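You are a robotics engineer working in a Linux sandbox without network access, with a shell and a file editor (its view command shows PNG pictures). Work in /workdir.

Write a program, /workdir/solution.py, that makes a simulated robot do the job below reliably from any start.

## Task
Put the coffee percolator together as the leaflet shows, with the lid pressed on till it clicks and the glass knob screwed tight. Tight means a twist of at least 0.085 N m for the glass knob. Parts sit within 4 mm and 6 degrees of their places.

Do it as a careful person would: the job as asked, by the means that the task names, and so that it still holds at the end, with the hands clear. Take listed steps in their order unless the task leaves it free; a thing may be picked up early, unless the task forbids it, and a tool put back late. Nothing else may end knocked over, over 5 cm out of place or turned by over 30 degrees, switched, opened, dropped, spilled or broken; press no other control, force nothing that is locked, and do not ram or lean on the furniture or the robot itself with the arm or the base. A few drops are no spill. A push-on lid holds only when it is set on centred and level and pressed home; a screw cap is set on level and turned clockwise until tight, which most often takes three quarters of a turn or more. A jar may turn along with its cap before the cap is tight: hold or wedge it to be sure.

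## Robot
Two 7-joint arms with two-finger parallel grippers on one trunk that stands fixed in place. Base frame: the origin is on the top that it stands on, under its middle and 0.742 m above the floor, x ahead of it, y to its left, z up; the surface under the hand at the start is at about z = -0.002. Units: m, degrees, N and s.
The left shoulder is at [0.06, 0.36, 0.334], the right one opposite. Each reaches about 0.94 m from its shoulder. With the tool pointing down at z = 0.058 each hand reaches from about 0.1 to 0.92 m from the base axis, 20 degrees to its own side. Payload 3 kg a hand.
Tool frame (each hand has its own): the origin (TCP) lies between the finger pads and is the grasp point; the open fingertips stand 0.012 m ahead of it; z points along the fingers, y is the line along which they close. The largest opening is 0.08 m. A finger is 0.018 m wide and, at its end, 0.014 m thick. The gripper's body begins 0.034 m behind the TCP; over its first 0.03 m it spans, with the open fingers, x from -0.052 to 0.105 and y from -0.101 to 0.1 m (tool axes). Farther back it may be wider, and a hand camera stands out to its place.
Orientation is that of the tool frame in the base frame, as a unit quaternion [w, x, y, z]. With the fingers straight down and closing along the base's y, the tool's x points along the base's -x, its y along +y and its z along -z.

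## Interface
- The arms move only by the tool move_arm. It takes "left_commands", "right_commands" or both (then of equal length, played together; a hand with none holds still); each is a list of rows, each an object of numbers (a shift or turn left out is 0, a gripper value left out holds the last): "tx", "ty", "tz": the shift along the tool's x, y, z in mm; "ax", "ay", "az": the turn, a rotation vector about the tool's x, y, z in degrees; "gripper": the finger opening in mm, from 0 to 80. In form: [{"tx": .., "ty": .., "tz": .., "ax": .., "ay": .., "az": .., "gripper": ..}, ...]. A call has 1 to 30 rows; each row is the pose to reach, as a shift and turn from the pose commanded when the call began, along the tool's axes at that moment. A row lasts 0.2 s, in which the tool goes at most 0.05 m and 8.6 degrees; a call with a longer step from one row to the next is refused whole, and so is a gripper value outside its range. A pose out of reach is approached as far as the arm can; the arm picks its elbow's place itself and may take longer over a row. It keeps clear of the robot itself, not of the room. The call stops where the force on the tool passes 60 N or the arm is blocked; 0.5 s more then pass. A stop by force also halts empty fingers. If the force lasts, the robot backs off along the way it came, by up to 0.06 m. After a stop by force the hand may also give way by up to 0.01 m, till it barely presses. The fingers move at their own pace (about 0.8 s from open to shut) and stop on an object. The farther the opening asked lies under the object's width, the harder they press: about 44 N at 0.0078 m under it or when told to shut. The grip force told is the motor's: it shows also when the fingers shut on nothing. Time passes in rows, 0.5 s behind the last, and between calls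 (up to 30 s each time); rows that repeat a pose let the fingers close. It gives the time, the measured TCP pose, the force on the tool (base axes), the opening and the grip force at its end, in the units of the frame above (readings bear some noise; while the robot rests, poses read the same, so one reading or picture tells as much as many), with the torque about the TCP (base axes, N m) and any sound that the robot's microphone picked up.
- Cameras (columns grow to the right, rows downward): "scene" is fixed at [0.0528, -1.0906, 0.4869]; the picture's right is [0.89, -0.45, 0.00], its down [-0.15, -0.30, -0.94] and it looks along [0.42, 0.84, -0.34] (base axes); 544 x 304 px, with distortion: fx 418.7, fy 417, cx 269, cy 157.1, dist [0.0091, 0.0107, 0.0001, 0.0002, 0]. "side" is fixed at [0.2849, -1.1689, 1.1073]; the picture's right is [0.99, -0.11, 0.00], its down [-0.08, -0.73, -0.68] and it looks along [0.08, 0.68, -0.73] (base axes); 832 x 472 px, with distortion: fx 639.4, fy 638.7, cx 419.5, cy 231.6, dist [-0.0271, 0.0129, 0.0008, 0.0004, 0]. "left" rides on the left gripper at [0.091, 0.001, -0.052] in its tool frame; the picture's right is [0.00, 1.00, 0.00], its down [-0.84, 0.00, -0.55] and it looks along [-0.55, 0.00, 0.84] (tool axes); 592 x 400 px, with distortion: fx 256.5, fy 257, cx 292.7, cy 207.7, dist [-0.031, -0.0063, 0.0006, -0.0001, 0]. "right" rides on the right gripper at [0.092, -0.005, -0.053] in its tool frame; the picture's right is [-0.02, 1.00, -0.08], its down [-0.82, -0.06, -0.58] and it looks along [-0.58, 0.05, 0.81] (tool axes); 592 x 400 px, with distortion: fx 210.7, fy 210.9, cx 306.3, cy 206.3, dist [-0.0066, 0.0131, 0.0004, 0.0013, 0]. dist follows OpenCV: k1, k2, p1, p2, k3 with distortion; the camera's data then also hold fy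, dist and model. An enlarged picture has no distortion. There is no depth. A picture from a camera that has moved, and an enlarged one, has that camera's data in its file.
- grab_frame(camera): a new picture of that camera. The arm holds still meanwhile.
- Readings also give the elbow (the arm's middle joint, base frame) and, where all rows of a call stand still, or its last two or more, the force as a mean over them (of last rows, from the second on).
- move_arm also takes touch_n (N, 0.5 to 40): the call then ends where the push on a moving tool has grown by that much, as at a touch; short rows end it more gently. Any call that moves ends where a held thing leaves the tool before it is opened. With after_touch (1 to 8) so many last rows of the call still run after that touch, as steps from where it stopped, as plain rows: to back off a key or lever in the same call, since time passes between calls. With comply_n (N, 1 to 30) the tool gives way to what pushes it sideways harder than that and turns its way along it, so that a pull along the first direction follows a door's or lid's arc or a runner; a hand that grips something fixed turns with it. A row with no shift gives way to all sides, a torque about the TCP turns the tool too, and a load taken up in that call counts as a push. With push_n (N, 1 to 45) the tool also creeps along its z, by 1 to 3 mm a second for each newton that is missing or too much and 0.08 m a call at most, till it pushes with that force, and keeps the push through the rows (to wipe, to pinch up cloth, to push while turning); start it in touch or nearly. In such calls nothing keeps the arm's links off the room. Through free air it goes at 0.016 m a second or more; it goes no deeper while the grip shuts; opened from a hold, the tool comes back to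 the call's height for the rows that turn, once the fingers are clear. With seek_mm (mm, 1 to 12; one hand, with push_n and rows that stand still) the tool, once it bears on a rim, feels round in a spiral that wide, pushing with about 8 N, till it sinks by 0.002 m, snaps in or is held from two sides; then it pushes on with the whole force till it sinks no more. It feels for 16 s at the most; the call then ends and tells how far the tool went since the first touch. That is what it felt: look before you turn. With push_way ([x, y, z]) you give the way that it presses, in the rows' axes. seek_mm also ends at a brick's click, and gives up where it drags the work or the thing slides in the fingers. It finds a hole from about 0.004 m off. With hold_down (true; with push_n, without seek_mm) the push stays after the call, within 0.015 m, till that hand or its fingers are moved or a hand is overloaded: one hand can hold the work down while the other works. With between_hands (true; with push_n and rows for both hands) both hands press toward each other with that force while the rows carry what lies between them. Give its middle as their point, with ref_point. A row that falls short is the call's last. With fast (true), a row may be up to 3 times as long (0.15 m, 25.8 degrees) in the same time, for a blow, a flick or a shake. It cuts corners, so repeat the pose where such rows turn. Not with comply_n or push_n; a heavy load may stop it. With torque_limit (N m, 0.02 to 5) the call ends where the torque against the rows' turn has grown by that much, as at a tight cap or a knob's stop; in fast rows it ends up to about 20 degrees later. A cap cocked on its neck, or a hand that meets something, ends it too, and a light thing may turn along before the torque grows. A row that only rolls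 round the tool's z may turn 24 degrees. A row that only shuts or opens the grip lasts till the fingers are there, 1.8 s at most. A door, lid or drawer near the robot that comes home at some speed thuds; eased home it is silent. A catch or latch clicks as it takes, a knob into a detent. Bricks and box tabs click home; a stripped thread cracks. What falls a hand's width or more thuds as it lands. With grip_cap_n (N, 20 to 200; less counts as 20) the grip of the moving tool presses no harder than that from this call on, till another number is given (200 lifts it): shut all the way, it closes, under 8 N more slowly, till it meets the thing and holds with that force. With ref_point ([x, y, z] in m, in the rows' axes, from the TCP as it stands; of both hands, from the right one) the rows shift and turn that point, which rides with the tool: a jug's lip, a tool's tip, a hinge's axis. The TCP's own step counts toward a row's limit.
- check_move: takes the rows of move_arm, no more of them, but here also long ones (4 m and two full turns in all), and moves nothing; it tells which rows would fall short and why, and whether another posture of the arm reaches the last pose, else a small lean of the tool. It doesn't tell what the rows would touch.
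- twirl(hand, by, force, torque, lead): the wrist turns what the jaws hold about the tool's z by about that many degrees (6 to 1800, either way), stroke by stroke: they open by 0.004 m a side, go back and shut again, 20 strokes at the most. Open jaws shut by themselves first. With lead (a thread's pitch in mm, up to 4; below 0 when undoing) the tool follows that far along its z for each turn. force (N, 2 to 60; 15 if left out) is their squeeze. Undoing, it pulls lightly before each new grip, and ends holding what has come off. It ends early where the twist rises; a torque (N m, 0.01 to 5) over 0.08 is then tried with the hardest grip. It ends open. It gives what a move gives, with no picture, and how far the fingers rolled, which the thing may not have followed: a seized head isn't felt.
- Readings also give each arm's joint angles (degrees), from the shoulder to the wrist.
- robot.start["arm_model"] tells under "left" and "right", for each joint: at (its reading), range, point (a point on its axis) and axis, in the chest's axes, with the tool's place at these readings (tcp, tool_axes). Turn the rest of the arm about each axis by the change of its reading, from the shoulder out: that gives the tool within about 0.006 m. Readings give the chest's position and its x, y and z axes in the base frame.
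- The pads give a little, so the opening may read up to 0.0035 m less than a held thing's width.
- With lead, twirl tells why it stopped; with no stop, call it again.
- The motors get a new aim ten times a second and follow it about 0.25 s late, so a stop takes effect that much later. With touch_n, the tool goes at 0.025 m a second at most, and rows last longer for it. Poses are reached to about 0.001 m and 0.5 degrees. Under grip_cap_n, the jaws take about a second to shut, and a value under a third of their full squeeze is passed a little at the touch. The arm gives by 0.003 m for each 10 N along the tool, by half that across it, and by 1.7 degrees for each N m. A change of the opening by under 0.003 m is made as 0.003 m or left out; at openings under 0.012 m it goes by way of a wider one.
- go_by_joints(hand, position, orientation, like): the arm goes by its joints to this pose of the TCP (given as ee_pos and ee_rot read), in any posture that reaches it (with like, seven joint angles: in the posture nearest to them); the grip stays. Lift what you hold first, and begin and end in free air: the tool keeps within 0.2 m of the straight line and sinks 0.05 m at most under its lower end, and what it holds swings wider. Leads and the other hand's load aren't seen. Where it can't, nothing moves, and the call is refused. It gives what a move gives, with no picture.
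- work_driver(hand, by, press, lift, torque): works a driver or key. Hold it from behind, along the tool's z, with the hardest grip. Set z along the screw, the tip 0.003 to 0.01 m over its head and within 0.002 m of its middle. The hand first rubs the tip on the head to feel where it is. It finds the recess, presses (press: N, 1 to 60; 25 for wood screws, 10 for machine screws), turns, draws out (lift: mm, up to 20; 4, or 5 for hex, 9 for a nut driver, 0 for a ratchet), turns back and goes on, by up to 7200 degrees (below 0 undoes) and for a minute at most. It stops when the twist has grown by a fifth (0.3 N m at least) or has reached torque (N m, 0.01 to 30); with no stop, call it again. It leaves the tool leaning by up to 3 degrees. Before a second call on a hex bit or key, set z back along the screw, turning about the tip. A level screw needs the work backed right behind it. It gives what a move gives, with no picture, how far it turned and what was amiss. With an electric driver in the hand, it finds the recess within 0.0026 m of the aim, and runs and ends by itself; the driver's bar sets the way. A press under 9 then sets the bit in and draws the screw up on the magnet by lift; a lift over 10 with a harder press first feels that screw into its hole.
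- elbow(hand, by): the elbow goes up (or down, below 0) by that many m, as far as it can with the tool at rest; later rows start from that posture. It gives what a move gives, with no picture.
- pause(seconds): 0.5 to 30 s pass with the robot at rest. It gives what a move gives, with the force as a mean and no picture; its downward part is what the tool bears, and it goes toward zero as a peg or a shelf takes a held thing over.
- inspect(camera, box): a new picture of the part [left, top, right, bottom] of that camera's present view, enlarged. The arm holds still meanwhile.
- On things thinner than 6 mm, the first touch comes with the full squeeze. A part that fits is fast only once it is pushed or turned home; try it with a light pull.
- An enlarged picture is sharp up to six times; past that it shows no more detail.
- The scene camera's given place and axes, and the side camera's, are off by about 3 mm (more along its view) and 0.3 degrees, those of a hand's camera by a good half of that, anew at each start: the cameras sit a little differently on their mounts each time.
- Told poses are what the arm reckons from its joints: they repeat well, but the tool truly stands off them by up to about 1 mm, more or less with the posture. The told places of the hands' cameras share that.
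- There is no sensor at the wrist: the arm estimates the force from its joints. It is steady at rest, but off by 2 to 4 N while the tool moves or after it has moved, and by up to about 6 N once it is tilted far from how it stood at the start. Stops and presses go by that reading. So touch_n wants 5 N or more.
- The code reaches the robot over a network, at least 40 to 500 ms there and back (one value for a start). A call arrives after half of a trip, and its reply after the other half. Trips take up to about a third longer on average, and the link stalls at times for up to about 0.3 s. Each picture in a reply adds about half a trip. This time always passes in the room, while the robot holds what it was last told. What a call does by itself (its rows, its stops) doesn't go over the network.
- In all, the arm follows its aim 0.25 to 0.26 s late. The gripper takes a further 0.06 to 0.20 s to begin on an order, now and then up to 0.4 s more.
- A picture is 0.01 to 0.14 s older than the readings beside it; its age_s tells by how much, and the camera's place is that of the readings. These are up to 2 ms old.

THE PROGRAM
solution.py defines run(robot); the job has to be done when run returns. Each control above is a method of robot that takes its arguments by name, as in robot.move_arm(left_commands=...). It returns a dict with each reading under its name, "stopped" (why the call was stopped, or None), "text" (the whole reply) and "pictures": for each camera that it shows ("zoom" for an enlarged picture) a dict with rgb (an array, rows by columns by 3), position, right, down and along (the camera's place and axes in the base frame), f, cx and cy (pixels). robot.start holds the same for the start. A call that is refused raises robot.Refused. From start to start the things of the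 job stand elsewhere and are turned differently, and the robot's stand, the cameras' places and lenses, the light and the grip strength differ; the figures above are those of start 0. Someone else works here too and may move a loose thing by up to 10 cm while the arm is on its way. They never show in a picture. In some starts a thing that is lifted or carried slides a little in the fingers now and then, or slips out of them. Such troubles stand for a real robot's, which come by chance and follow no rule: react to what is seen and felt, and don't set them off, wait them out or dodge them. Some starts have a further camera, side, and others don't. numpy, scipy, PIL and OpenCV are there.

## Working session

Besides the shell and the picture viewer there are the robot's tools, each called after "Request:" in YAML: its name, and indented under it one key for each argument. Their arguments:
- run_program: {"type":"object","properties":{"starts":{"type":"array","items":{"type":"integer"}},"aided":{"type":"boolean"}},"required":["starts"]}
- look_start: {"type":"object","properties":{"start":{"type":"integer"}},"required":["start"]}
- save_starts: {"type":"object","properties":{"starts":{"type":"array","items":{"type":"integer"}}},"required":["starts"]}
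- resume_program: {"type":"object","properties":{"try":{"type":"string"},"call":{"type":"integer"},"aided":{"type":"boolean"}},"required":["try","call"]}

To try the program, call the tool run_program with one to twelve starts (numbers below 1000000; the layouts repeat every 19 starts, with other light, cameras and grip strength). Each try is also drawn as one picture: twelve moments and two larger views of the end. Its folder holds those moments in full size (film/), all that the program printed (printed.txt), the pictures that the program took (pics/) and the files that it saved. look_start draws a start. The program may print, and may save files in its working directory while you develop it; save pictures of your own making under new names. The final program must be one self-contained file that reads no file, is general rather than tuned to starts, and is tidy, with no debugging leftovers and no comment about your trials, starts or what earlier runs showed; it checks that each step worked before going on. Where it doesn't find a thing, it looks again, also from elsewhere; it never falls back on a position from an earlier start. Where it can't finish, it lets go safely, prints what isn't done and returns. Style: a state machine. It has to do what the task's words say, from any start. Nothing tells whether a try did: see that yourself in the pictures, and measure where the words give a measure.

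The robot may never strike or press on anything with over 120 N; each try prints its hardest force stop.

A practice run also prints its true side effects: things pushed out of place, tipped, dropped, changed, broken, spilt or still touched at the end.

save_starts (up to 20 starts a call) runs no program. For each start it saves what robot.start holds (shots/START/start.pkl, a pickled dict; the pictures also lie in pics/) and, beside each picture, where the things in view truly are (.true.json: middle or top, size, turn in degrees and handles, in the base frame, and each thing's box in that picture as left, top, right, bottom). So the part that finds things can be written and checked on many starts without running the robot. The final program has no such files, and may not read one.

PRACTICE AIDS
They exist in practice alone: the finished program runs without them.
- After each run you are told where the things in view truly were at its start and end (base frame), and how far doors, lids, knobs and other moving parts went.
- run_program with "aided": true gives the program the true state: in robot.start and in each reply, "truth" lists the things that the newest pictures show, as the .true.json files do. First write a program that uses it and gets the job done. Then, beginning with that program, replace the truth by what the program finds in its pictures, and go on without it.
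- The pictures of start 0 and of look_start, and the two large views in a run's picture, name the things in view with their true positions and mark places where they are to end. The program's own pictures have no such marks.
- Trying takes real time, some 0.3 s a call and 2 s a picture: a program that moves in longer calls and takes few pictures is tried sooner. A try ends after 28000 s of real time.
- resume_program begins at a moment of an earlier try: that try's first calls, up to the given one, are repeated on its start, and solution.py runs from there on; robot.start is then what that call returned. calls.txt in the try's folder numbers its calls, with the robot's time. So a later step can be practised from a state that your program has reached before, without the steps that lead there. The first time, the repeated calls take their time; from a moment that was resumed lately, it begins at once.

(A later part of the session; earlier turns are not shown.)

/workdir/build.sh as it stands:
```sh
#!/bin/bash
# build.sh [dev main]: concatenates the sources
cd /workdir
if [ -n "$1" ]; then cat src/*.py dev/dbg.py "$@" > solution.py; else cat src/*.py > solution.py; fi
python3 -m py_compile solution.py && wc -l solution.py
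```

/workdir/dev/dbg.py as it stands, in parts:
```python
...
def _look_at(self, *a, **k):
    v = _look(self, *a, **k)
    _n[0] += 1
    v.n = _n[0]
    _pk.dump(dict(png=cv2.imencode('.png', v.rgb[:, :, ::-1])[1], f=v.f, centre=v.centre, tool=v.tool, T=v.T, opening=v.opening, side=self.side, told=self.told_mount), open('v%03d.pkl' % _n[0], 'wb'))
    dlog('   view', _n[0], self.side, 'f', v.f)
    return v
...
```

```bash
cd /workdir && cat src/00_head.py src/10_kin.py src/20_shapes.py
```

```text
"""Puts the coffee percolator together."""
from functools import cached_property

import cv2
import numpy as np
from scipy.spatial.transform import Rotation

# ---------------------------------------------------------------- geometry

DOWN = np.diag([-1.0, 1.0, -1.0])      # fingers down, closing along the base's y
UP = np.array([0.0, 0.0, 1.0])


def turn(axis, degrees):
    return Rotation.from_euler(axis, degrees, degrees=True).as_matrix()


def unit(v):
    v = np.asarray(v, float)
    return v / np.maximum(np.linalg.norm(v, axis=-1, keepdims=True), 1e-12)


def norm(v):
    return float(np.linalg.norm(v))


def wrap(degrees):
    return (degrees + 180.0) % 360.0 - 180.0


def bearing(v):
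    return float(np.degrees(np.arctan2(v[1], v[0])))


def angle_between(a, b):
    return float(np.degrees(np.arccos(np.clip(unit(a) @ unit(b), -1, 1))))


def swing(a, b):
    """The shortest rotation that takes direction a to direction b."""
    axis = np.cross(unit(a), unit(b))
    if norm(axis) < 1e-9:
        axis = np.cross(a, [0.3, 0.9, 0.1])
    return Rotation.from_rotvec(unit(axis) * angle_between(a, b), degrees=True).as_matrix()


def pose(R=None, p=(0, 0, 0)):
    T = np.eye(4)
    T[:3, 3] = p
    if R is not None:
        T[:3, :3] = R
    return T


def inverse(T):
    return pose(T[:3, :3].T, -T[:3, :3].T @ T[:3, 3])


def apply(T, points):
    return np.asarray(points, float) @ T[:3, :3].T + T[:3, 3]


def shifted(T, by):
    return pose(T[:3, :3], T[:3, 3] + by)


def tool_axes(heading, pitch=0.0):
    """Tool orientation; with a positive pitch the fingers point toward the heading."""
    return turn('z', heading) @ turn('y', -pitch) @ DOWN


def grid(*axes):
    return np.stack(np.meshgrid(*axes, indexing='ij'), -1).reshape(-1, len(axes)).astype(float)


# ---------------------------------------------------------------- arm kinematics
# The left arm is the mirror image of the right one, so one chain serves both.

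SHOULDER = np.array([0.06, -0.36, 0.334])
UPPER_ARM, FOREARM, ELBOW_OFFSET, WRIST_OFFSET, TOOL_LENGTH = 0.316, 0.384, 0.0825, 0.088, 0.207
CHAIN = [(0, 0, 0), (0, 0, -90), (0, UPPER_ARM, 90), (ELBOW_OFFSET, 0, 90),
         (-ELBOW_OFFSET, FOREARM, -90), (0, 0, 90), (WRIST_OFFSET, 0, 90)]
JOINT_SIGN = np.array([1, 1, 1, -1, 1, -1, 1])
JOINT_ZERO = np.array([0, 0, 0, 0, 0, 180, 180])
MIRROR = np.diag([1.0, -1.0, 1.0, 1.0])

# Balls (frame, x, y, z, radius) that cover the links; frame 7 is the tool.
LINK_BALLS = np.array(
    [(1, 0, 0, 0.07, 0.06), (1, 0, 0, -0.07, 0.06),
     (1, 0, -0.12, 0, 0.06), (1, 0, -0.17, 0, 0.06), (2, 0, 0, -0.09, 0.06),
     (3, 0, 0, 0.055, 0.058), (3, 0, 0, -0.055, 0.058), (3, 0, 0, 0, 0.058),
     (3, -0.08, 0.06, 0, 0.058), (3, -0.08, 0.11, 0, 0.06), (4, 0, 0, -0.22, 0.06),
     (4, 0, 0.04, -0.17, 0.05), (4, 0, 0.075, -0.12, 0.035), (4, 0, 0.085, -0.07, 0.035),
     (4, 0, 0.07, 0, 0.06), (5, 0, 0, 0, 0.052), (5, 0.045, 0, 0, 0.05),
     (5, 0.085, -0.01, 0, 0.05), (5, 0.085, 0.04, 0, 0.052), (6, 0, 0, 0.07, 0.047)]
    + [(7, 0, y, -0.118, 0.026) for y in (-0.07, -0.04, 0.04, 0.07)]
    + [(7, 0, y, -0.088, 0.028) for y in np.linspace(-0.078, 0.078, 6)]
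    + [(7, 0, y, -0.053, 0.021) for y in np.linspace(-0.085, 0.085, 9)]
    + [(7, 0.088, 0, -0.056, 0.024), (7, 0.055, 0, -0.08, 0.018), (7, -0.036, 0, -0.058, 0.023)])
UPPER_BALLS, WRIST_BALLS = slice(0, 5), slice(13, None)


def balls_along(a, b, radius, count):
    return np.column_stack([np.linspace(a, b, count), np.full(count, radius)])


PEDESTAL_BALLS = np.vstack([balls_along((0.06, -0.36, 0.05), (0.06, -0.36, 0.33), 0.062, 9),
                            balls_along((0.05, -0.36, 0.02), (-0.03, -0.36, 0.02), 0.085, 3)])
TRUNK_BALLS = np.vstack([balls_along((0, 0, 0.02), (0, 0, 0.05), 0.066, 2),
                         balls_along((0.06, 0, 0.105), (-0.08, 0, 0.105), 0.045, 5),
                         balls_along((-0.01, 0, 0.13), (-0.16, 0, 0.83), 0.035, 20),
                         balls_along((-0.18, 0, 0.9), (-0.12, 0, 0.92), 0.1, 2)])


def link_step(i, theta):
    """Transforms of link i for an array of joint angles in radians."""
    a, d, alpha = CHAIN[i]
    ca, sa = np.cos(np.radians(alpha)), np.sin(np.radians(alpha))
    c, s = np.cos(theta), np.sin(theta)
    T = np.zeros((len(theta), 4, 4))
    T[:, 0, 0], T[:, 0, 1], T[:, 0, 3] = c, -s, a
    T[:, 1, 0], T[:, 1, 1], T[:, 1, 2], T[:, 1, 3] = s * ca, c * ca, -sa, -d * sa
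    T[:, 2, 0], T[:, 2, 1], T[:, 2, 2], T[:, 2, 3] = s * sa, c * sa, ca, d * ca
    T[:, 3, 3] = 1
    return T


class Chain:
    """Forward and inverse kinematics of one arm, for many postures at once."""

    def __init__(self, side, ranges):
        self.flip = MIRROR if side == 'left' else np.eye(4)
        self.low, self.high = np.array(ranges, float).T
        self.shoulder = apply(self.flip, SHOULDER)
        self.pedestal = PEDESTAL_BALLS @ self.flip

    def frames(self, joints):
        theta = np.radians(np.atleast_2d(joints) * JOINT_SIGN + JOINT_ZERO)
        T, frames = pose(p=SHOULDER), []
        for i in range(7):
            T = T @ link_step(i, theta[:, i])
            frames.append(T)
        frames.append(T @ pose(p=(0, 0, TOOL_LENGTH)))
        return self.flip @ np.stack(frames, 1) @ self.flip

    def tool(self, joints):
        return self.frames(joints)[0, 7]

    def balls(self, frames):
        """Centres of the link balls; the links themselves are not mirrored."""
        local = LINK_BALLS[:, 1:4].copy()
        index = LINK_BALLS[:, 0].astype(int)
        local[np.isin(index, (1, 3, 5)), 1] *= self.flip[1, 1]
        F = frames[:, index]
        return np.einsum('nbij,bj->nbi', F[..., :3, :3], local) + F[..., :3, 3]

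    def margin(self, joints):
        """How many degrees the nearest joint is from its end."""
        return np.minimum(joints - self.low, self.high - joints).min(-1)

    def postures(self, T, last=None):
        """All postures that reach a tool pose, for given angles of the last joint."""
        if last is None:
            last = np.arange(self.low[6] + 2, self.high[6], 4.0)
        goal = pose(p=-SHOULDER) @ self.flip @ T @ self.flip @ pose(p=(0, 0, -TOOL_LENGTH))
        t7 = np.radians(np.tile(last, 4) + JOINT_ZERO[6])
        wrist_branch = np.repeat([1, 1, -1, -1], len(last))
        shoulder_branch = np.repeat([1, -1, 1, -1], len(last))
        F6 = goal @ np.linalg.inv(link_step(6, t7))
        s6 = -np.einsum('nji,nj->ni', F6[:, :3, :3], F6[:, :3, 3])
        upper, fore = np.hypot(UPPER_ARM, ELBOW_OFFSET), np.hypot(FOREARM, ELBOW_OFFSET)
        bend = np.arctan2(ELBOW_OFFSET, UPPER_ARM) + np.arctan2(ELBOW_OFFSET, FOREARM)
        with np.errstate(invalid='ignore'):
            t4 = -bend - np.arccos(((s6 ** 2).sum(1) - upper ** 2 - fore ** 2) / (2 * upper * fore))
            across = ELBOW_OFFSET * (1 - np.cos(t4)) - UPPER_ARM * np.sin(t4)
            along = ELBOW_OFFSET * np.sin(t4) - UPPER_ARM * np.cos(t4) - FOREARM
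            t6 = np.arctan2(s6[:, 0], s6[:, 1]) + wrist_branch * np.arccos(along / np.hypot(s6[:, 0], s6[:, 1]))
        t5 = np.arctan2(s6[:, 2] * across, (s6[:, 0] * np.cos(t6) - s6[:, 1] * np.sin(t6)) * across)
        lower = (link_step(3, t4) @ link_step(4, t5) @ link_step(5, t6))[:, :3, :3]
        R = F6[:, :3, :3] @ lower.transpose(0, 2, 1)
        t2 = shoulder_branch * np.arccos(np.clip(R[:, 2, 2], -1, 1))
        t1 = np.arctan2(shoulder_branch * R[:, 1, 2], shoulder_branch * R[:, 0, 2])
        t3 = np.arctan2(shoulder_branch * R[:, 2, 1], -shoulder_branch * R[:, 2, 0])
        joints = (np.degrees(np.stack([t1, t2, t3, t4, t5, t6, t7], 1)) - JOINT_ZERO) * JOINT_SIGN
        joints = joints[np.isfinite(joints).all(1)]
        middle = (self.low + self.high) / 2
        joints = middle + wrap(joints - middle)
        return joints[self.margin(joints) > 0]


# ---------------------------------------------------------------- shapes
# Measures are given in mm. The parts share one size factor, which is measured on the pot.

MM = 0.001


def circle(radius, z, count=None):
    """Points and tangents of a round edge about the z axis."""
    a = np.linspace(0, 2 * np.pi, count or int(16 + radius), endpoint=False)
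    return np.column_stack([radius * MM * np.cos(a), radius * MM * np.sin(a), np.full(len(a), z * MM),
                            -np.sin(a), np.cos(a), 0 * a])


def line(a, b, count=6):
    """Points and tangents of a straight edge."""
    share = (np.arange(count)[:, None] + 0.5) / count
    step = np.subtract(b, a)
    return np.hstack([(a + share * step) * MM, np.tile(unit(step), (count, 1))])


def slab(start, step, low, high):
    """The stretch of each ray start + t * step that lies between two bounds."""
    step = np.where(np.abs(step) < 1e-9, 1e-9, step)
    a, b = (low - start) / step, (high - start) / step
    return np.minimum(a, b), np.maximum(a, b)


class Cone:
    """A cut cone or cylinder with a bore, upright between two heights or between two points."""

    def __init__(self, a, b, r0, r1=None, bore=0.0, outlined=True):
        a, b = (np.array(end if np.ndim(end) else (0, 0, end), float) for end in (a, b))
        self.T = pose(swing(UP, b - a), a * MM)
        self.length, self.r0, self.r1 = norm(b - a) * MM, r0 * MM, (r0 if r1 is None else r1) * MM
        self.slope = (self.r1 - self.r0) / self.length
        self.bore, self.outlined = bore * MM, outlined
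        self.corners = apply(self.T, np.vstack([circle(r0, 0, 16), circle(self.r1 / MM, self.length / MM, 16)])[:, :3])

    def hides(self, points, eye, skin=0.3 * MM):
        start = apply(inverse(self.T), points)
        step = apply(inverse(self.T), eye) - start
        enter, leave = slab(start[:, 2], step[:, 2], skin, self.length - skin)
        enter, leave = np.maximum(enter, 0), np.minimum(leave, 1)
        r, dr = self.r0 - skin * np.hypot(1, self.slope) + self.slope * start[:, 2], self.slope * step[:, 2]
        a = (step[:, :2] ** 2).sum(1) - dr ** 2 + 1e-15
        b = (start[:, :2] * step[:, :2]).sum(1) - r * dr
        c = (start[:, :2] ** 2).sum(1) - r ** 2
        root = np.sqrt(np.maximum(b * b - a * c, 0))
        t = np.clip([enter, leave, (-b - root) / a, (-b + root) / a], enter, leave)
        radius = np.hypot(start[:, 0] + t * step[:, 0], start[:, 1] + t * step[:, 1])
        return (enter < leave) & ((radius < r + t * dr + 1e-6) & (radius > self.bore + skin * (self.bore > 0))).any(0)

    def outline(self, eye):
        x, y, z = apply(inverse(self.T), eye)
        cosine = (self.r0 + self.slope * z) / max(np.hypot(x, y), 1e-9)
        if not self.outlined or abs(cosine) > 0.9:
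            return []
        edges = []
        for a in np.arctan2(y, x) + np.arccos(cosine) * np.array([-1, 1]):
            out = np.array([np.cos(a), np.sin(a), 0])
            ends = apply(self.T, [out * self.r0, out * self.r1 + UP * self.length]) / MM
            edges.append(line(*ends, int(np.clip(self.length / (5 * MM), 3, 20))))
        return edges


class Box:
    """A box, with its edges rounded by a radius."""

    def __init__(self, low, high, rounding=0.0, outlined=True):
        self.low, self.high = np.minimum(low, high) * MM, np.maximum(low, high) * MM
        self.rounding, self.outlined = rounding * MM, outlined
        self.corners = grid(*zip(self.low, self.high))

    def hides(self, points, eye):
        skin = 0.3 * MM + 0.3 * self.rounding
        enter, leave = slab(points, eye - points, self.low + skin, self.high - skin)
        return np.maximum(enter.max(1), 0) < np.minimum(leave.min(1), 1)

    def outline(self, eye):
        if not self.outlined:
            return []
        middle, half = (self.low + self.high) / 2, (self.high - self.low) / 2 - self.rounding
        edges = []
        for out in grid(*[(-1, 0, 1)] * 3):
            if np.abs(out).sum() != 2:
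                continue
            along, at = 1 - np.abs(out), middle + out * half
            if self.rounding:
                normal = unit(np.cross(along, eye - at))
                normal *= np.sign(normal @ out)
                if (normal * out).min() < 0:
                    continue
                at = at + normal * self.rounding
            count = int(np.clip(half @ along / (2 * MM), 3, 16))
            edges.append(line((at - along * half) / MM, (at + along * half) / MM, count))
        return edges


class Shape:
    """Solids, further edges, the colour that tells the thing and the least share of it in a view."""

    def __init__(self, solids, edges=(), colour=None, share=0.6):
        self.solids, self.edges, self.colour, self.share = solids, list(edges), colour, share
        self.corners = np.vstack([solid.corners for solid in solids])
        self.middle = (self.corners.min(0) + self.corners.max(0)) / 2


class Body:
    """A shape at a pose and a size."""

    def __init__(self, shape, T, size=1.0):
        self.shape, self.T, self.size = shape, T, size

    def at(self, T):
        return Body(self.shape, T, self.size)

    def place(self, points):
        return apply(self.T, np.asarray(points) * self.size)

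    def local(self, points):
        return apply(inverse(self.T), points) / self.size

    def corners(self):
        return self.place(self.shape.corners)

    def middle(self):
        return self.place(self.shape.middle)

    def hides(self, points, eye):
        points, eye = self.local(points), self.local(eye)
        return np.any([solid.hides(points, eye) for solid in self.shape.solids], axis=0)

    def edges(self, eye):
        eye = self.local(eye)
        return np.vstack(self.shape.edges + [edge for solid in self.shape.solids for edge in solid.outline(eye)])


SOCKET_X, SOCKET_TOP = 56.9, 112.0
TANG_X, TANG_END, HANDLE_ARM, HANDLE_TOP = -40.0, 57.5, 87.5, 101.5

SHAPES = {
    'pot': Shape([Cone(0, 140, 50, bore=47), Cone(0, 3, 50, outlined=False),
                  Box((49.8, -11.8, 85), (63.8, 11.8, SOCKET_TOP)),
                  Cone((-49, 0, 52), (-71, 0, 74), 9, 8), Cone((-71, 0, 74), (-77, 0, 108), 8, 7),
                  Cone((-77, 0, 108), (-92, 0, 125), 7, 5.5)],
                 [circle(47, 140), circle(50.1, 140), circle(50.3, 136), circle(50, 0, 24)], 'teal'),
    'stem': Shape([Cone(0, 3, 28, outlined=False), Cone(3, 12, 28, 4.5), Cone(12, 143, 4),
                   Cone(143, 146, 4, 2.6, outlined=False), Cone(62, 64, 7.5, outlined=False)],
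                  [circle(28, 3), circle(7.5, 64, 16), circle(2.6, 146, 16)], 'pale', 0.45),
    'spring': Shape([Cone(0, 18, 7, bore=4.8)],
                    [circle(7, 17.2), circle(4.8, 17.6, 12), circle(7, 0.6)], 'brass', 0.35),
    'basket': Shape([Cone(2, 44, 42, bore=39.5), Cone(0, 3, 40, outlined=False),
                     Cone(3, 52, 7, bore=4.8, outlined=False)],
                    [circle(42, 44), circle(39.5, 44), circle(42, 2, 30), circle(4.8, 52, 16)], 'pale', 0.45),
    'spreader': Shape([Cone(0, 3, 42, bore=7.8, outlined=False), Cone(3, 15, 11.5, bore=7.8, outlined=False)],
                      [circle(42, 3), circle(7.8, 15)], 'pale'),
    'lid': Shape([Cone(0, 7, 46.2, bore=42, outlined=False), Cone(7, 9, 52, bore=42, outlined=False),
                  Cone(9, 19, 52, 18, bore=13.8, outlined=False), Cone(19, 33, 18, bore=13.8, outlined=False)],
                 [circle(52, 9), circle(18, 33), circle(44.5, 0, 30)], 'teal'),
    'knob': Shape([Cone(0, 8, 13), Cone(8, 22, 18, 17), Cone(22, 30, 17, 11), Cone(30, 34, 11, 2)],
                  [circle(18, 8), circle(12.5, 0.3, 16)], 'pale'),
    'handle': Shape([Box((-10, -10, 0), (10, 10, HANDLE_TOP), 3),
                     Box((TANG_X - 3, -9, HANDLE_ARM), (-7, 9, HANDLE_TOP), 3),
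                     Box((TANG_X - 3, -8, TANG_END), (TANG_X + 3, 8, HANDLE_ARM))], [], 'black', 0.5),
    'block': Shape([Box((-35, -30, 0), (35, 30, 34))], [], 'wood'),
}


def gripper_shape(opening):
    """The fingers and the palm, in the tool frame."""
    solids, edges = [Box((-22, -102, -60), (22, 102, -33), outlined=False)], []
    for way in (-1, 1):
        def at(x, y, z):
            return np.array([x, way * (opening / MM / 2 + y), z])
        solids += [Box(at(-9.5, -0.3, -7), at(9.5, 15.5, 12.7), outlined=False),
                   Box(at(-10.5, 8, -16), at(10.5, 22, -6), outlined=False),
                   Box(at(-11.5, 11, -35), at(11.5, 27, -15), outlined=False)]
        edges += [line(at(8.8, 9.4, -5), at(8.8, 9.4, 8), 12), line(at(8.8, 1, -6), at(8.8, 8, -6)),
                  line(at(-8.8, 1, -6), at(-8.8, 7, -6)), line(at(7.2, 1, 11.8), at(7.2, 12, 11.8))]
    return Shape(solids, edges)
```

```bash
cd /workdir && cat src/30_view.py src/40_motion.py
```

```text
# ---------------------------------------------------------------- pictures

LEAFLET_LEAN, LEAFLET_HEIGHT = 29.0, 0.632      # degrees from upright; height per width
EDGE_DIRECTIONS = 12


def camera_pose(picture):
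    axes = np.column_stack([picture['right'], picture['down'], picture['along']])
    return pose(Rotation.from_matrix(axes).as_matrix(), picture['position'])


def ramp(value, zero, one):
    return np.clip((value - zero) / (one - zero), 0, 1)


class View:
    """A picture from a hand's camera, with its geometry."""

    def __init__(self, picture, hand, tool):
        self.rgb = picture['rgb']
        self.height, self.width = self.rgb.shape[:2]
        self.f, self.centre = picture['f'], np.array([picture['cx'], picture['cy']])
        self.tool = tool
        self.gripper = Body(gripper_shape(hand.opening), tool)
        self.T = tool @ hand.mount
        self.eye = self.T[:3, 3]
        self.smaller = {}

    def project(self, points):
        local = (np.asarray(points, float) - self.eye) @ self.T[:3, :3]
        return self.f * local[..., :2] / np.maximum(local[..., 2:], 1e-3) + self.centre

    def pixel_size(self, points):
        return np.maximum((np.asarray(points) - self.eye) @ self.T[:3, 2], 1e-3) / self.f

    def onto_plane(self, pixels, point, normal=UP):
        """Where the rays of these pixels meet a plane."""
        rays = (np.asarray(pixels) - self.centre) / self.f @ self.T[:3, :2].T + self.T[:3, 2]
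        return self.eye + rays * ((point - self.eye) @ normal / (rays @ normal))[..., None]

    def frames(self, pixels, border=3):
        return ((pixels > border) & (pixels < (self.width - border - 1, self.height - border - 1))).all(-1)

    def shows(self, points, others=()):
        points = np.atleast_2d(points)
        shown = self.frames(self.project(points))
        for body in (self.gripper, *others):
            shown &= ~body.hides(points, self.eye)
        return shown

    @cached_property
    def smooth(self):
        return cv2.GaussianBlur(self.rgb.astype(np.float32), (0, 0), 0.9)

    @cached_property
    def colours(self):
        """Maps of how well each pixel fits each colour, judged against the table's reddish top."""
        r, g, b = np.moveaxis(np.log(self.smooth + 6), -1, 0)
        green, blue = g - r, b - g
        reddish = (green < -0.14) & (blue > -0.75)
        if reddish.mean() < 0.03:
            reddish = green < np.percentile(green, 10) + 0.01
        r0, g0, green0, blue0 = (np.median(channel[reddish]) for channel in (r, g, green, blue))
        green0 = min(green0, -0.16)
        unred = ramp(green, 0.75 * green0, 0.45 * green0)
        teal = ramp(green, 0.1, 0.2)
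        yellow = (green - green0) - (blue - blue0)
        brass = ramp(yellow, 0.25, 0.55) * ramp(blue, -0.35, -0.6) * ramp(green, -0.7, -0.5)
        black = np.maximum(ramp(r - r0, -0.6, -0.95), unred * ramp(r - r0, -0.05, -0.35)) * (1 - teal) * (1 - brass)
        pale = unred * (1 - teal) * (1 - brass) * ramp(g - g0, 0.0, 0.25)
        table = (1 - unred) * (1 - brass) * (1 - black) * ramp(np.hypot(green - green0, blue - blue0), 0.3, 0.15)
        return dict(teal=teal, brass=brass, wood=brass, black=black, pale=pale, table=table)

    def reduced(self, name, factor):
        """A colour map, or the maps of edges by direction, at a coarser grain."""
        if (name, factor) not in self.smaller:
            source = self.smooth if name == 'edges' else self.colours[name].astype(np.float32)
            source = source[:self.height // factor * factor, :self.width // factor * factor]
            small = cv2.resize(source, None, fx=1 / factor, fy=1 / factor, interpolation=cv2.INTER_AREA)
            self.smaller[name, factor] = edge_maps(small) if name == 'edges' else small
        return self.smaller[name, factor]

    def edges_of(self, body, others=()):
        """The body's edges that show: points in its own frame, their pixels and their normals."""
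        edges = body.edges(self.eye)
        points = body.place(edges[:, :3])
        pixels = self.project(points)
        tangents = self.project(body.place(edges[:, :3] + 0.1 * MM * edges[:, 3:])) - pixels
        shown = np.linalg.norm(tangents, axis=1) * self.pixel_size(points) > 0.015 * MM
        shown &= self.frames(pixels) if body.shape is self.gripper.shape else self.shows(points, (body, *others))
        return edges[shown, :3], pixels[shown], unit(tangents[shown, ::-1] * (1, -1))

    def nearest_edges(self, pixels, normals, reach):
        """For each point, how far along its normal the picture has an edge, and how plain that is."""
        steps = np.arange(-np.ceil(reach) - 1, np.ceil(reach) + 1.1, 0.5)
        lines = pixels[:, None] + steps[:, None] * normals[:, None]
        sideways = (normals[:, ::-1] * (1.5, -1.5))[:, None]
        profile = sum(cv2.remap(self.smooth, (lines + k * sideways).astype(np.float32), None, cv2.INTER_CUBIC,
                                borderMode=cv2.BORDER_REPLICATE) for k in (-1, 0, 1)) / 3
        slope = np.linalg.norm(profile[:, 2:] - profile[:, :-2], axis=-1)
        before, here, after = slope[:, :-2], slope[:, 1:-1], slope[:, 2:]
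        plain = ramp(here, 3, 10) * here / (here + 12)
        merit = plain * (here >= before) * (here > after) * np.exp(-(steps[2:-2] / reach) ** 2)
        best = np.arange(len(pixels)), merit.argmax(1)
        between = (after[best] - before[best]) / np.maximum(4 * here[best] - 2 * before[best] - 2 * after[best], 1e-6)
        return steps[2:-2][best[1]] + 0.5 * np.clip(between, -1, 1), plain[best] * (merit[best] > 0)

    def cover(self, body, factor, ring=3):
        """Samples of the coarse pixels that the body covers, and of those around it."""
        hulls = [(self.project(body.place(solid.corners)) + 0.5) / factor - 0.5 for solid in body.shape.solids]
        hulls = [np.clip(hull, -300, 900) for hull in hulls]
        low = np.floor(np.vstack(hulls).min(0)) - ring - 3
        mask = np.zeros((np.vstack(hulls).max(0) - low + ring + 4).astype(int)[::-1], np.uint8)
        for hull in hulls:
            cv2.fillConvexPoly(mask, cv2.convexHull(np.round(hull - low).astype(np.int32)), 1)
        away = cv2.distanceTransform(1 - mask, cv2.DIST_L2, 3)
        samples = [np.argwhere(region)[:, ::-1] + low for region in (mask > 0, (away > 1.5) & (away < ring + 1.5))]
        return [pixels[np.linspace(0, len(pixels) - 1, 70).astype(int)] for pixels in samples]


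def edge_maps(image):
    """For each direction, how near each pixel is to an edge that runs across that direction."""
    gx, gy = (cv2.Sobel(image, cv2.CV_32F, *order) / 8 for order in ((1, 0), (0, 1)))
    xx, xy, yy = (gx * gx).sum(-1), (gx * gy).sum(-1), (gy * gy).sum(-1)
    power = np.sqrt(xx + yy) + 1e-3
    plain = ramp(power, 3, 12) * (power / cv2.dilate(power, np.ones((3, 3)))) ** 2
    maps = []
    for a in np.arange(EDGE_DIRECTIONS) * np.pi / EDGE_DIRECTIONS:
        c, s = float(np.cos(a)), float(np.sin(a))
        sharp = plain * ((xx * c * c + 2 * xy * c * s + yy * s * s) / power ** 2) ** 4
        maps.append(0.35 * sharp + 0.65 * cv2.GaussianBlur(cv2.dilate(sharp, np.ones((3, 3))), (0, 0), 0.7))
    return np.stack(maps)


def shifted_mean(maps, layers, pixels, reach):
    """The mean of a map over some pixels, for every shift of them up to the reach."""
    total = np.zeros((2 * reach + 1, 2 * reach + 1))
    height, width = maps.shape[1:]
    for layer, (x, y) in zip(layers, np.round(pixels).astype(int) - reach):
        x0, y0, x1, y1 = max(x, 0), max(y, 0), min(x + 2 * reach + 1, width), min(y + 2 * reach + 1, height)
        if x0 < x1 and y0 < y1:
            total[y0 - y:y1 - y, x0 - x:x1 - x] += maps[layer, y0:y1, x0:x1]
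    return total / max(len(pixels), 1)


def match(view, body, reach, grain=1.0 * MM, others=(), normal=UP):
    """Slides the body in a plane to where edges and colour agree best: (score up to 1, body)."""
    middle = body.middle()
    factor = int(np.clip(round(grain / view.pixel_size(middle)), 1, 8))
    _, pixels, normals = view.edges_of(body, others)
    if len(pixels) < 12:
        return 0.0, body
    span = int(np.ceil(reach / (factor * view.pixel_size(middle))))
    layers = np.round(np.arctan2(normals[:, 1], normals[:, 0]) / np.pi * EDGE_DIRECTIONS).astype(int) % EDGE_DIRECTIONS
    score = shifted_mean(view.reduced('edges', factor), layers, (pixels + 0.5) / factor - 0.5, span)
    if body.shape.colour and not others:
        colour = view.reduced(body.shape.colour, factor)[None]
        inside, around = (shifted_mean(colour, [0] * len(at), at, span) for at in view.cover(body, factor))
        score = score * (0.25 + 0.75 * np.clip(np.minimum(inside / body.shape.share, 1) - 0.7 * around, 0, 1))
    row, column = np.unravel_index(score.argmax(), score.shape)
    moved = view.onto_plane(view.project(middle) + factor * (np.array([column, row]) - span), middle, normal)
    return float(score.max()), body.at(shifted(body.T, moved - middle))


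def fit(views, body, play, expected=None, others=(), about=None, reaches=(1.5, 1.0, 0.7, 0.5, 0.5)):
    """Fits the body's edges to the pictures: (share of its edges that agree, body).

    play tells how far it may be from the expected pose: three shifts (mm) and three turns (degrees)
    along the axes of the pose `about`, and a change of size (percent).
    """
    expected = expected or body
    about = pose(p=expected.T[:3, 3]) if about is None else about
    play = np.array(play, float) * [MM, MM, MM, 1, 1, 1, 0.01]
    free = np.flatnonzero(play)

    def varied(x):
        change = pose(Rotation.from_rotvec(x[3:6], degrees=True).as_matrix(), x[:3])
        return Body(body.shape, about @ change @ inverse(about) @ expected.T, expected.size * (1 + x[6]))

    change = inverse(about) @ body.T @ inverse(expected.T) @ about
    x = np.r_[change[:3, 3], Rotation.from_matrix(change[:3, :3]).as_rotvec(degrees=True), body.size / expected.size - 1]
    agreeing = 0.0
    for reach in reaches:
        body = varied(x)
        nudged = [varied(x + 0.01 * play * (np.arange(7) == i)) for i in free]
        stiffness, pull, agree = np.eye(len(free)), -x[free] / play[free], []
        for view in views:
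            points, pixels, normals = view.edges_of(body, others)
            if len(points) < 8:
                continue
            grain = view.pixel_size(body.place(points))
            span = max(reach * MM / np.median(grain), 2.0)
            offset, plain = view.nearest_edges(pixels, normals, span)
            slopes = np.column_stack([((view.project(b.place(points)) - pixels) * normals).sum(1) for b in nudged]) / 0.01
            weight = plain / (1 + (offset / (0.4 * span)) ** 2) ** 2
            weight = weight * min(1, 30 / len(points)) / (0.3 ** 2 + (0.12 * MM / grain) ** 2)
            stiffness += slopes.T @ (slopes * weight[:, None])
            pull += slopes.T @ (offset * weight)
            agree += list((plain > 0.15) & (np.abs(offset) < np.maximum(0.45 * MM / grain, 1.3)))
        x[free] += np.linalg.solve(stiffness, pull) * play[free]
        agreeing = float(np.mean(agree)) if agree else 0.0
    return agreeing, varied(x)


# ---------------------------------------------------------------- room and motion

class Trouble(Exception):
    """A step did not work out; the state machine decides what to do about it."""


def gaps(centres, radii, balls):
    """Smallest gap between each posture's balls (n, b, 3) and a set of fixed balls."""
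    if not len(balls):
        return np.full(len(centres), 1.0)
    square = (centres ** 2).sum(-1)[..., None] + (balls[:, :3] ** 2).sum(-1) - 2 * centres @ balls[:, :3].T
    return ((np.sqrt(np.maximum(square, 0)) - balls[:, 3]).min(2) - radii).min(1)


class Room:
    """What the arms must keep clear of."""

    def __init__(self):
        self.table = -0.005
        self.unseen_height = 0.3       # all below counts as filled until the table has been seen
        self.wall = 0.78
        self.leaflet = None            # (pose of the middle of its front foot, width)
        self.things = {}               # name: balls

    def gap_to_fixtures(self, points):
        gap = self.wall - points[..., 0]
        if self.leaflet is not None:
            foot, width = self.leaflet
            x, y, z = np.moveaxis(apply(inverse(foot), points), -1, 0)
            lean = np.radians(LEAFLET_LEAN)
            profile = np.maximum(z * np.sin(lean) - x * np.cos(lean), z - LEAFLET_HEIGHT * width)
            side = np.abs(y) - width / 2
            gap = np.minimum(gap, np.where((profile > 0) & (side > 0), np.hypot(profile, side),
                                           np.maximum(profile, side)))
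        return gap


class Hand:
    """One arm with its gripper and camera."""

    REST = np.array([-35.0, -35, 0, 110, 0, 105, -35])

    def __init__(self, robot, side, room):
        self.robot, self.side, self.room = robot, side, room
        self.other = None
        start, model = robot.start, robot.start['arm_model'][side]
        self.chain = Chain(side, model['range'])
        self.load = np.zeros((0, 4))   # balls of what it holds, in the tool frame
        self.read(start)
        self.lens = start['pictures'][side]
        axes = np.array(start['chest axes']).T @ np.array(model['tool_axes']).T
        tool = pose(Rotation.from_matrix(axes).as_matrix(), self.T[:3, 3])
        self.told_mount = inverse(tool) @ camera_pose(self.lens)
        self.mount = self.told_mount.copy()

    def read(self, reply):
        if self.side + '_ee_pos' not in reply:
            return
        w, x, y, z = reply[self.side + '_ee_rot']
        self.T = pose(Rotation.from_quat([x, y, z, w]).as_matrix(), reply[self.side + '_ee_pos'])
        self.joints = np.array(reply[self.side + '_joint angles'], float)
        self.opening = reply[self.side + '_opening']
        self.force = np.array(reply[self.side + '_ft_force'], float)
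        self.torque = np.array(reply[self.side + '_wrist_torque'], float)

    def call(self, control, **arguments):
        reply = getattr(self.robot, control)(**arguments)
        self.read(reply)
        self.other.read(reply)
        return reply

    def play(self, rows, **options):
        return self.call('move_arm', **{self.side + '_commands': rows}, **options)

    # -- clearance and paths

    def clearance(self, joints, opening=None, load=None, skip=()):
        """Smallest gap to the room and to the robot itself, for each posture."""
        frames = self.chain.frames(joints)
        half = (self.opening if opening is None else opening) / 2
        fingers = np.array([(0, way * (half + y), z, r) for way in (-1, 1)
                            for y, z, r in ((0.007, 0.003, 0.01), (0.016, -0.02, 0.013))])
        riding = np.vstack([fingers, self.load if load is None else load])
        links = self.chain.balls(frames)
        tool = frames[:, 7]
        centres = np.concatenate([links, riding[:, :3] @ tool[:, :3, :3].transpose(0, 2, 1) + tool[:, None, :3, 3]], 1)
        radii = np.concatenate([LINK_BALLS[:, 4], riding[:, 3]])
        other = np.column_stack([self.other.chain.balls(self.other.chain.frames(self.other.joints))[0], LINK_BALLS[:, 4]])
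        fixed = np.vstack([other, self.other.chain.pedestal, TRUNK_BALLS]
                          + [balls for name, balls in self.room.things.items() if name not in skip])
        wrist = centres[:, WRIST_BALLS]
        folded = np.linalg.norm(wrist[:, :, None] - links[:, None, UPPER_BALLS], axis=-1) - radii[UPPER_BALLS]
        height = centres[..., 2] - radii - self.room.table - self.room.unseen_height
        height = height[:, UPPER_BALLS.stop:len(LINK_BALLS) if 'table' in skip else None]
        return np.min([gaps(centres, radii, fixed), gaps(wrist, radii[WRIST_BALLS], self.chain.pedestal),
                       (folded.min(2) - radii[WRIST_BALLS]).min(1), height.min(1),
                       (self.room.gap_to_fixtures(centres) - radii).min(1)], axis=0)

    def awkwardness(self, joints):
        """Low for postures with the elbow up and every joint well inside its range."""
        room = np.minimum(joints - self.chain.low, self.chain.high - joints)
        stretch = np.maximum(0, 60 - joints[:, 3]) / 25
        return ((np.maximum(0, 20 - room) / 12) ** 2).sum(1) + stretch ** 2 \
            + (joints[:, 2] / 80) ** 2 + (joints[:, 4] / 120) ** 2 + (joints[:, 0] / 150) ** 2

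    def best_posture(self, T, gap=0.02, near=None, **shape):
        """(cost, joints) of the best clear posture at a tool pose, or None."""
        joints = self.chain.postures(T)
        joints = joints[self.chain.margin(joints) > 2]
        cost = self.awkwardness(joints)
        if near is not None:
            cost = cost + (((joints - near) / 60) ** 2).sum(1)
        order = np.argsort(cost)
        for batch in (order[:3], order[3:40]):
            if len(batch):
                clear = self.clearance(joints[batch], **shape)
                total = np.where(clear >= gap, cost[batch] + 60 * np.maximum(0, gap + 0.025 - clear), np.inf)
                if np.isfinite(total.min()):
                    return total.min(), joints[batch[np.argmin(total)]]
        return None

    def way_is_clear(self, a, b, gap=0.03):
        """True if the straight way in joint space keeps its distance, or gains it from a tight end."""
        count = int(np.abs(b - a).max() / 2.5) + 3
        way = np.linspace(a, b, count)
        clear = self.clearance(way)
        run = np.linspace(0, np.abs(b - a).max(), count) * 0.0005
        need = np.minimum(gap, np.minimum(clear[0] + run, clear[-1] + run[::-1]) - 0.004)
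        return bool((clear >= need).all())

    def find_way(self, goal):
        """Postures that lead from here to the goal, by two random trees that grow toward each other."""
        if self.way_is_clear(self.joints, goal):
            return [goal]
        random = np.random.default_rng(0)
        trees = [[(self.joints, None)], [(goal, None)]]
        for attempt in range(500):
            grown, facing = trees[attempt % 2], trees[1 - attempt % 2]
            share = random.dirichlet([1, 1, 0.6])
            via = share @ np.array([self.joints, goal, self.REST]) + random.normal(0, min(8 + attempt / 4, 45), 7)
            via = np.clip(via, self.chain.low + 8, self.chain.high - 8)
            via[3] = max(via[3], 45)
            if self.clearance(via)[0] < 0.035:
                continue
            ends = [min(tree, key=lambda node: norm(node[0] - via)) for tree in (grown, facing)]
            if not self.way_is_clear(ends[0][0], via):
                continue
            grown.append((via, ends[0]))
            if self.way_is_clear(via, ends[1][0]):
                halves = [[], []]
                for half, node in zip(halves, ends):
                    while node:
                        half.append(node[0])
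                        node = node[1]
                way = halves[0][::-1] + [via] + halves[1]
                return self.shorten(way[::-1] if attempt % 2 else way)
        raise Trouble('no clear way for the %s arm' % self.side)

    def shorten(self, way):
        kept, at = [], 0
        while at < len(way) - 1:
            at = next((i for i in range(len(way) - 1, at + 1, -1) if self.way_is_clear(way[at], way[i])), at + 1)
            kept.append(way[at])
        return kept

    def legs(self, a, b):
        """Cuts a way in joint space into legs along which the tool goes nearly straight."""
        tool = self.chain.frames(np.linspace(a, b, 15))[:, 7, :3, 3]
        off = np.linalg.norm(tool - np.linspace(tool[0], tool[-1], 15), axis=1).max()
        if off < 0.15 and tool[:, 2].min() > min(tool[0, 2], tool[-1, 2]) - 0.035:
            return [b]
        return self.legs(a, (a + b) / 2) + self.legs((a + b) / 2, b)

    def travel(self, goal):
        """Goes to a posture along a clear way."""
        if np.abs(goal - self.joints).max() < 0.3:
            return
        for via in self.find_way(goal):
            for joints in self.legs(self.joints, via):
                T = self.chain.tool(joints)
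                x, y, z, w = Rotation.from_matrix(T[:3, :3]).as_quat()
                try:
                    reply = self.call('go_by_joints', hand=self.side, position=T[:3, 3].tolist(),
                                      orientation=[float(v) for v in (w, x, y, z)], like=joints.tolist())
                except self.robot.Refused as refusal:
                    raise Trouble('the %s arm cannot go there: %s' % (self.side, refusal))
                if reply['stopped']:
                    raise Trouble('the %s arm was stopped: %s' % (self.side, reply['stopped']))

    def rest(self):
        if np.abs(self.REST - self.joints).max() > 10:
            self.travel(self.REST)

    # -- straight moves

    def rows_to(self, goal, speed):
        step = inverse(self.T) @ goal
        shift, spin = step[:3, 3] * 1000, Rotation.from_matrix(step[:3, :3]).as_rotvec(degrees=True)
        count = int(np.clip(np.ceil(max(norm(shift) / (200 * speed), norm(spin) / 8)), 1, 30))
        return [dict(zip(('tx', 'ty', 'tz', 'ax', 'ay', 'az'), (np.r_[shift, spin] * k / count).tolist()))
                for k in range(1, count + 1)]

    def can_move(self, goal):
        reply = self.robot.check_move(**{self.side + '_commands': self.rows_to(goal, 0.1)})
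        return 'fall short' not in reply['text']

    def move(self, goal, speed=0.12, opening=None, **options):
        rows = self.rows_to(goal, speed)
        if opening is not None:
            rows[0]['gripper'] = 1000 * opening
        return self.play(rows, **options)

    def move_exactly(self, goal, speed=0.12, tolerance=0.00025, **options):
        """A move through free air, followed by small ones that take out what is left."""
        for _ in range(4):
            reply = self.move(goal, speed, **options)
            if reply['stopped']:
                raise Trouble('the %s hand was stopped: %s' % (self.side, reply['stopped']))
            if norm(goal[:3, 3] - self.T[:3, 3]) < tolerance:
                return
        if norm(goal[:3, 3] - self.T[:3, 3]) > 0.002:
            raise Trouble('the %s hand fell short of its aim' % self.side)

    def set_fingers(self, opening, **options):
        return self.play([{'gripper': float(np.clip(1000 * opening, 0, 80))}], **options)

    # -- camera

    def view_from(self, tool):
        """The geometry of the camera's plain view with the tool at a pose."""
        return View(dict(self.lens), self, tool)

    def look_at(self, points, border=6):
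        """An enlarged picture that takes in these points, as far as the camera sees them."""
        plain = self.view_from(self.T)
        pixels = plain.project(points)
        size = np.array([plain.width, plain.height], float)
        low, high = np.clip(pixels.min(0) - border, 0, size), np.clip(pixels.max(0) + border, 0, size)
        span = size * np.clip(((high - low) / size).max(), 1 / 6, 1)
        corner = np.clip((low + high - span) / 2, 0, size - span)
        box = [int(round(v)) for v in (*corner, *(corner + span))]
        picture = self.robot.inspect(camera=self.side, box=box)['pictures']['zoom']
        return View(picture, self, camera_pose(picture) @ inverse(self.told_mount))

    def viewing_pose(self, camera, target, heading):
        """The tool pose that puts the camera at a place, looking at a target."""
        along = unit(np.subtract(target, camera))
        down = unit(np.cross(along, turn('z', heading)[:, 1]))
        return pose(np.column_stack([np.cross(down, along), down, along]), camera) @ inverse(self.mount)

    def reach_any(self, poses, gap=0.03):
        """Goes to the most comfortable of several tool poses."""
        found = [self.best_posture(T, gap) for T in poses]
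        found = [(cost + np.abs(joints - self.joints).max() / 90, joints) for cost, joints in filter(None, found)]
        for _, joints in sorted(found, key=lambda entry: entry[0])[:4]:
            try:
                return self.travel(joints)
            except Trouble as trouble:
                print(trouble)
        raise Trouble('the %s arm reaches none of the poses' % self.side)
```

```bash
cd /workdir && sed -i 's/opening=v.opening/opening=self.opening/' dev/dbg.py && ./build.sh dev/m_cal.py
```

```text
911 solution.py
```

Request:
run_program:
  starts: [3]
  aided: true

```text
start 3: the program ran to its end; ended at 242 s after 163 calls; force stops 0; side effects: none; picture: runs/010_start3/film.png
truly, at the start (base frame, m): percolator pot middle [0.279, -0.068, 0.067], turned -102.0 degrees; pump stem middle [0.35, 0.415, 0.07], turned 77.0 degrees; brass spring middle [0.474, 0.103, 0.007], turned 152.0 degrees; coffee basket middle [0.201, 0.26, 0.024], turned 87.0 degrees; spreader plate middle [0.346, 0.118, 0.005], turned 64.0 degrees; pot handle middle [0.503, -0.096, 0.048], turned -2.0 degrees; pot lid middle [0.433, -0.263, 0.014], turned -116.0 degrees; glass knob middle [0.303, -0.207, 0.015], turned 77.0 degrees; leaflet middle [0.667, -0.196, 0.121], turned -91.0 degrees; handle block middle [0.325, -0.331, 0.015], turned -132.0 degrees
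truly, at the end (base frame, m): percolator pot middle [0.279, -0.068, 0.067], turned -102.0 degrees; pump stem middle [0.35, 0.415, 0.07], turned 77.0 degrees; brass spring middle [0.474, 0.103, 0.007], turned 152.0 degrees; coffee basket middle [0.201, 0.26, 0.024], turned 87.0 degrees; spreader plate middle [0.346, 0.118, 0.005], turned 64.0 degrees; pot handle middle [0.503, -0.096, 0.048], turned -2.0 degrees; pot lid middle [0.433, -0.263, 0.014], turned -116.0 degrees; glass knob middle [0.303, -0.207, 0.015], turned 77.0 degrees; leaflet middle [0.667, -0.196, 0.121], turned -91.0 degrees; handle block middle [0.325, -0.331, 0.015], turned -132.0 degrees
```

Request:
run_program:
  starts: [5,15,17,9,12]
  aided: true

```text
start 5: the program ran to its end; ended at 226 s after 156 calls; force stops 0; side effects: none; picture: runs/011_start5/film.png
truly, at the start (base frame, m): percolator pot middle [0.361, -0.023, 0.059], turned -75.0 degrees; pump stem middle [0.438, 0.156, 0.062], turned 177.0 degrees; brass spring middle [0.22, -0.096, -0.001], turned -19.0 degrees; coffee basket middle [0.447, -0.212, 0.016], turned 36.0 degrees; spreader plate middle [0.475, 0.248, -0.002], turned 85.0 degrees; pot handle middle [0.221, -0.204, 0.04], turned 71.0 degrees; pot lid middle [0.234, 0.201, 0.007], turned 95.0 degrees; glass knob middle [0.472, 0.039, 0.007], turned 93.0 degrees; leaflet middle [0.696, -0.31, 0.117], turned -85.0 degrees; handle block middle [0.423, -0.471, 0.007], turned 135.0 degrees
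truly, at the end (base frame, m): percolator pot middle [0.361, -0.023, 0.059], turned -75.0 degrees; pump stem middle [0.438, 0.156, 0.062], turned 177.0 degrees; brass spring middle [0.22, -0.096, -0.001], turned -19.0 degrees; coffee basket middle [0.447, -0.212, 0.016], turned 36.0 degrees; spreader plate middle [0.475, 0.248, -0.002], turned 85.0 degrees; pot handle middle [0.221, -0.204, 0.04], turned 71.0 degrees; pot lid middle [0.234, 0.201, 0.007], turned 95.0 degrees; glass knob middle [0.472, 0.039, 0.007], turned 93.0 degrees; handle block middle [0.423, -0.471, 0.007], turned 135.0 degrees

start 15: the program ran to its end; ended at 291 s after 162 calls; force stops 0; side effects: none; picture: runs/011_start15/film.png
truly, at the start (base frame, m): percolator pot middle [0.223, -0.031, 0.06], turned -119.0 degrees; pump stem middle [0.545, 0.027, 0.063], turned -33.0 degrees; brass spring middle [0.473, 0.269, 0.002], turned 85.0 degrees; coffee basket middle [0.419, -0.077, 0.018], turned -174.0 degrees; spreader plate middle [0.318, 0.141, 0.0], turned -128.0 degrees; pot handle middle [0.342, -0.25, 0.042], turned 154.0 degrees; pot lid middle [0.473, -0.315, 0.009], turned -75.0 degrees; glass knob middle [0.41, -0.153, 0.009], turned -138.0 degrees; leaflet middle [0.68, -0.259, 0.122], turned -75.0 degrees
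truly, at the end (base frame, m): percolator pot middle [0.223, -0.031, 0.06], turned -119.0 degrees; pump stem middle [0.545, 0.027, 0.063], turned -33.0 degrees; brass spring middle [0.473, 0.269, 0.002], turned 85.0 degrees; coffee basket middle [0.419, -0.077, 0.018], turned -174.0 degrees; spreader plate middle [0.318, 0.141, 0.0], turned -128.0 degrees; pot handle middle [0.342, -0.25, 0.042], turned 154.0 degrees; pot lid middle [0.473, -0.315, 0.009], turned -75.0 degrees; glass knob middle [0.41, -0.153, 0.009], turned -138.0 degrees; handle block middle [0.356, -0.491, 0.009], turned -107.0 degrees
the left arm cannot go there: it found no way there; nothing moved

start 17: the program ran to its end; ended at 244 s after 160 calls; force stops 0; side effects: none; picture: runs/011_start17/film.png
truly, at the start (base frame, m): percolator pot middle [0.435, 0.047, 0.061], turned -98.0 degrees; pump stem middle [0.256, 0.095, 0.064], turned -104.0 degrees; brass spring middle [0.246, -0.219, 0.003], turned -20.0 degrees; coffee basket middle [0.3, 0.2, 0.019], turned -15.0 degrees; spreader plate middle [0.513, 0.173, 0.001], turned -115.0 degrees; pot handle middle [0.225, 0.0, 0.042], turned 121.0 degrees; pot lid middle [0.471, -0.136, 0.01], turned 78.0 degrees; glass knob middle [0.567, -0.054, 0.01], turned -162.0 degrees; leaflet middle [0.717, -0.187, 0.123], turned -85.0 degrees; handle block middle [0.457, -0.313, 0.01], turned -44.0 degrees
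truly, at the end (base frame, m): percolator pot middle [0.435, 0.047, 0.061], turned -98.0 degrees; pump stem middle [0.256, 0.095, 0.064], turned -104.0 degrees; brass spring middle [0.246, -0.219, 0.003], turned -20.0 degrees; coffee basket middle [0.3, 0.2, 0.019], turned -15.0 degrees; spreader plate middle [0.513, 0.173, 0.001], turned -115.0 degrees; pot handle middle [0.225, 0.0, 0.042], turned 121.0 degrees; pot lid middle [0.471, -0.136, 0.01], turned 78.0 degrees; glass knob middle [0.567, -0.054, 0.01], turned -162.0 degrees; leaflet middle [0.717, -0.187, 0.123], turned -85.0 degrees; handle block middle [0.457, -0.313, 0.01], turned -44.0 degrees

start 9: the program ran to its end; ended at 214 s after 156 calls; force stops 0; side effects: none; picture: runs/011_start9/film.png
truly, at the start (base frame, m): percolator pot middle [0.373, -0.079, 0.057], turned 111.0 degrees; pump stem middle [0.523, -0.036, 0.06], turned -157.0 degrees; brass spring middle [0.239, 0.122, 0.001], turned 104.0 degrees; coffee basket middle [0.13, 0.21, 0.016], turned -122.0 degrees; spreader plate middle [0.313, 0.055, -0.001], turned -79.0 degrees; pot handle middle [0.231, -0.079, 0.039], turned -163.0 degrees; pot lid middle [0.404, -0.281, 0.008], turned 96.0 degrees; leaflet middle [0.608, -0.322, 0.124], turned -99.0 degrees; handle block middle [0.241, -0.396, 0.008], turned -79.0 degrees
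truly, at the end (base frame, m): percolator pot middle [0.373, -0.079, 0.057], turned 111.0 degrees; pump stem middle [0.523, -0.036, 0.06], turned -157.0 degrees; brass spring middle [0.239, 0.122, 0.001], turned 104.0 degrees; coffee basket middle [0.13, 0.21, 0.016], turned -122.0 degrees; spreader plate middle [0.313, 0.055, -0.001], turned -79.0 degrees; pot handle middle [0.231, -0.079, 0.039], turned -163.0 degrees; pot lid middle [0.404, -0.281, 0.008], turned 96.0 degrees; glass knob middle [0.092, -0.21, 0.008], turned -4.0 degrees; leaflet middle [0.608, -0.322, 0.124], turned -99.0 degrees; handle block middle [0.241, -0.396, 0.008], turned -79.0 degrees
the left arm cannot go there: it found no way there; nothing moved
the left arm cannot go there: it found no way there; nothing moved
the right arm cannot go there: it found no way there; nothing moved

start 12: the program ran to its end; ended at 221 s after 157 calls; force stops 0; side effects: none; picture: runs/011_start12/film.png
truly, at the start (base frame, m): percolator pot middle [0.272, 0.099, 0.063], turned -165.0 degrees; pump stem middle [0.351, 0.252, 0.066], turned 123.0 degrees; brass spring middle [0.447, -0.006, 0.005], turned -78.0 degrees; coffee basket middle [0.472, 0.099, 0.021], turned -116.0 degrees; spreader plate middle [0.297, 0.419, 0.004], turned 124.0 degrees; pot handle middle [0.101, -0.03, 0.045], turned -71.0 degrees; pot lid middle [0.465, -0.076, 0.012], turned -101.0 degrees; glass knob middle [0.197, -0.073, 0.013], turned 29.0 degrees; leaflet middle [0.655, -0.174, 0.122], turned -87.0 degrees
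truly, at the end (base frame, m): percolator pot middle [0.272, 0.099, 0.063], turned -165.0 degrees; pump stem middle [0.351, 0.252, 0.066], turned 123.0 degrees; brass spring middle [0.447, -0.006, 0.005], turned -78.0 degrees; coffee basket middle [0.472, 0.099, 0.021], turned -116.0 degrees; spreader plate middle [0.297, 0.419, 0.004], turned 124.0 degrees; pot handle middle [0.101, -0.03, 0.045], turned -71.0 degrees; pot lid middle [0.465, -0.076, 0.012], turned -101.0 degrees; glass knob middle [0.197, -0.073, 0.013], turned 29.0 degrees; handle block middle [0.259, -0.323, 0.013], turned -48.0 degrees
```

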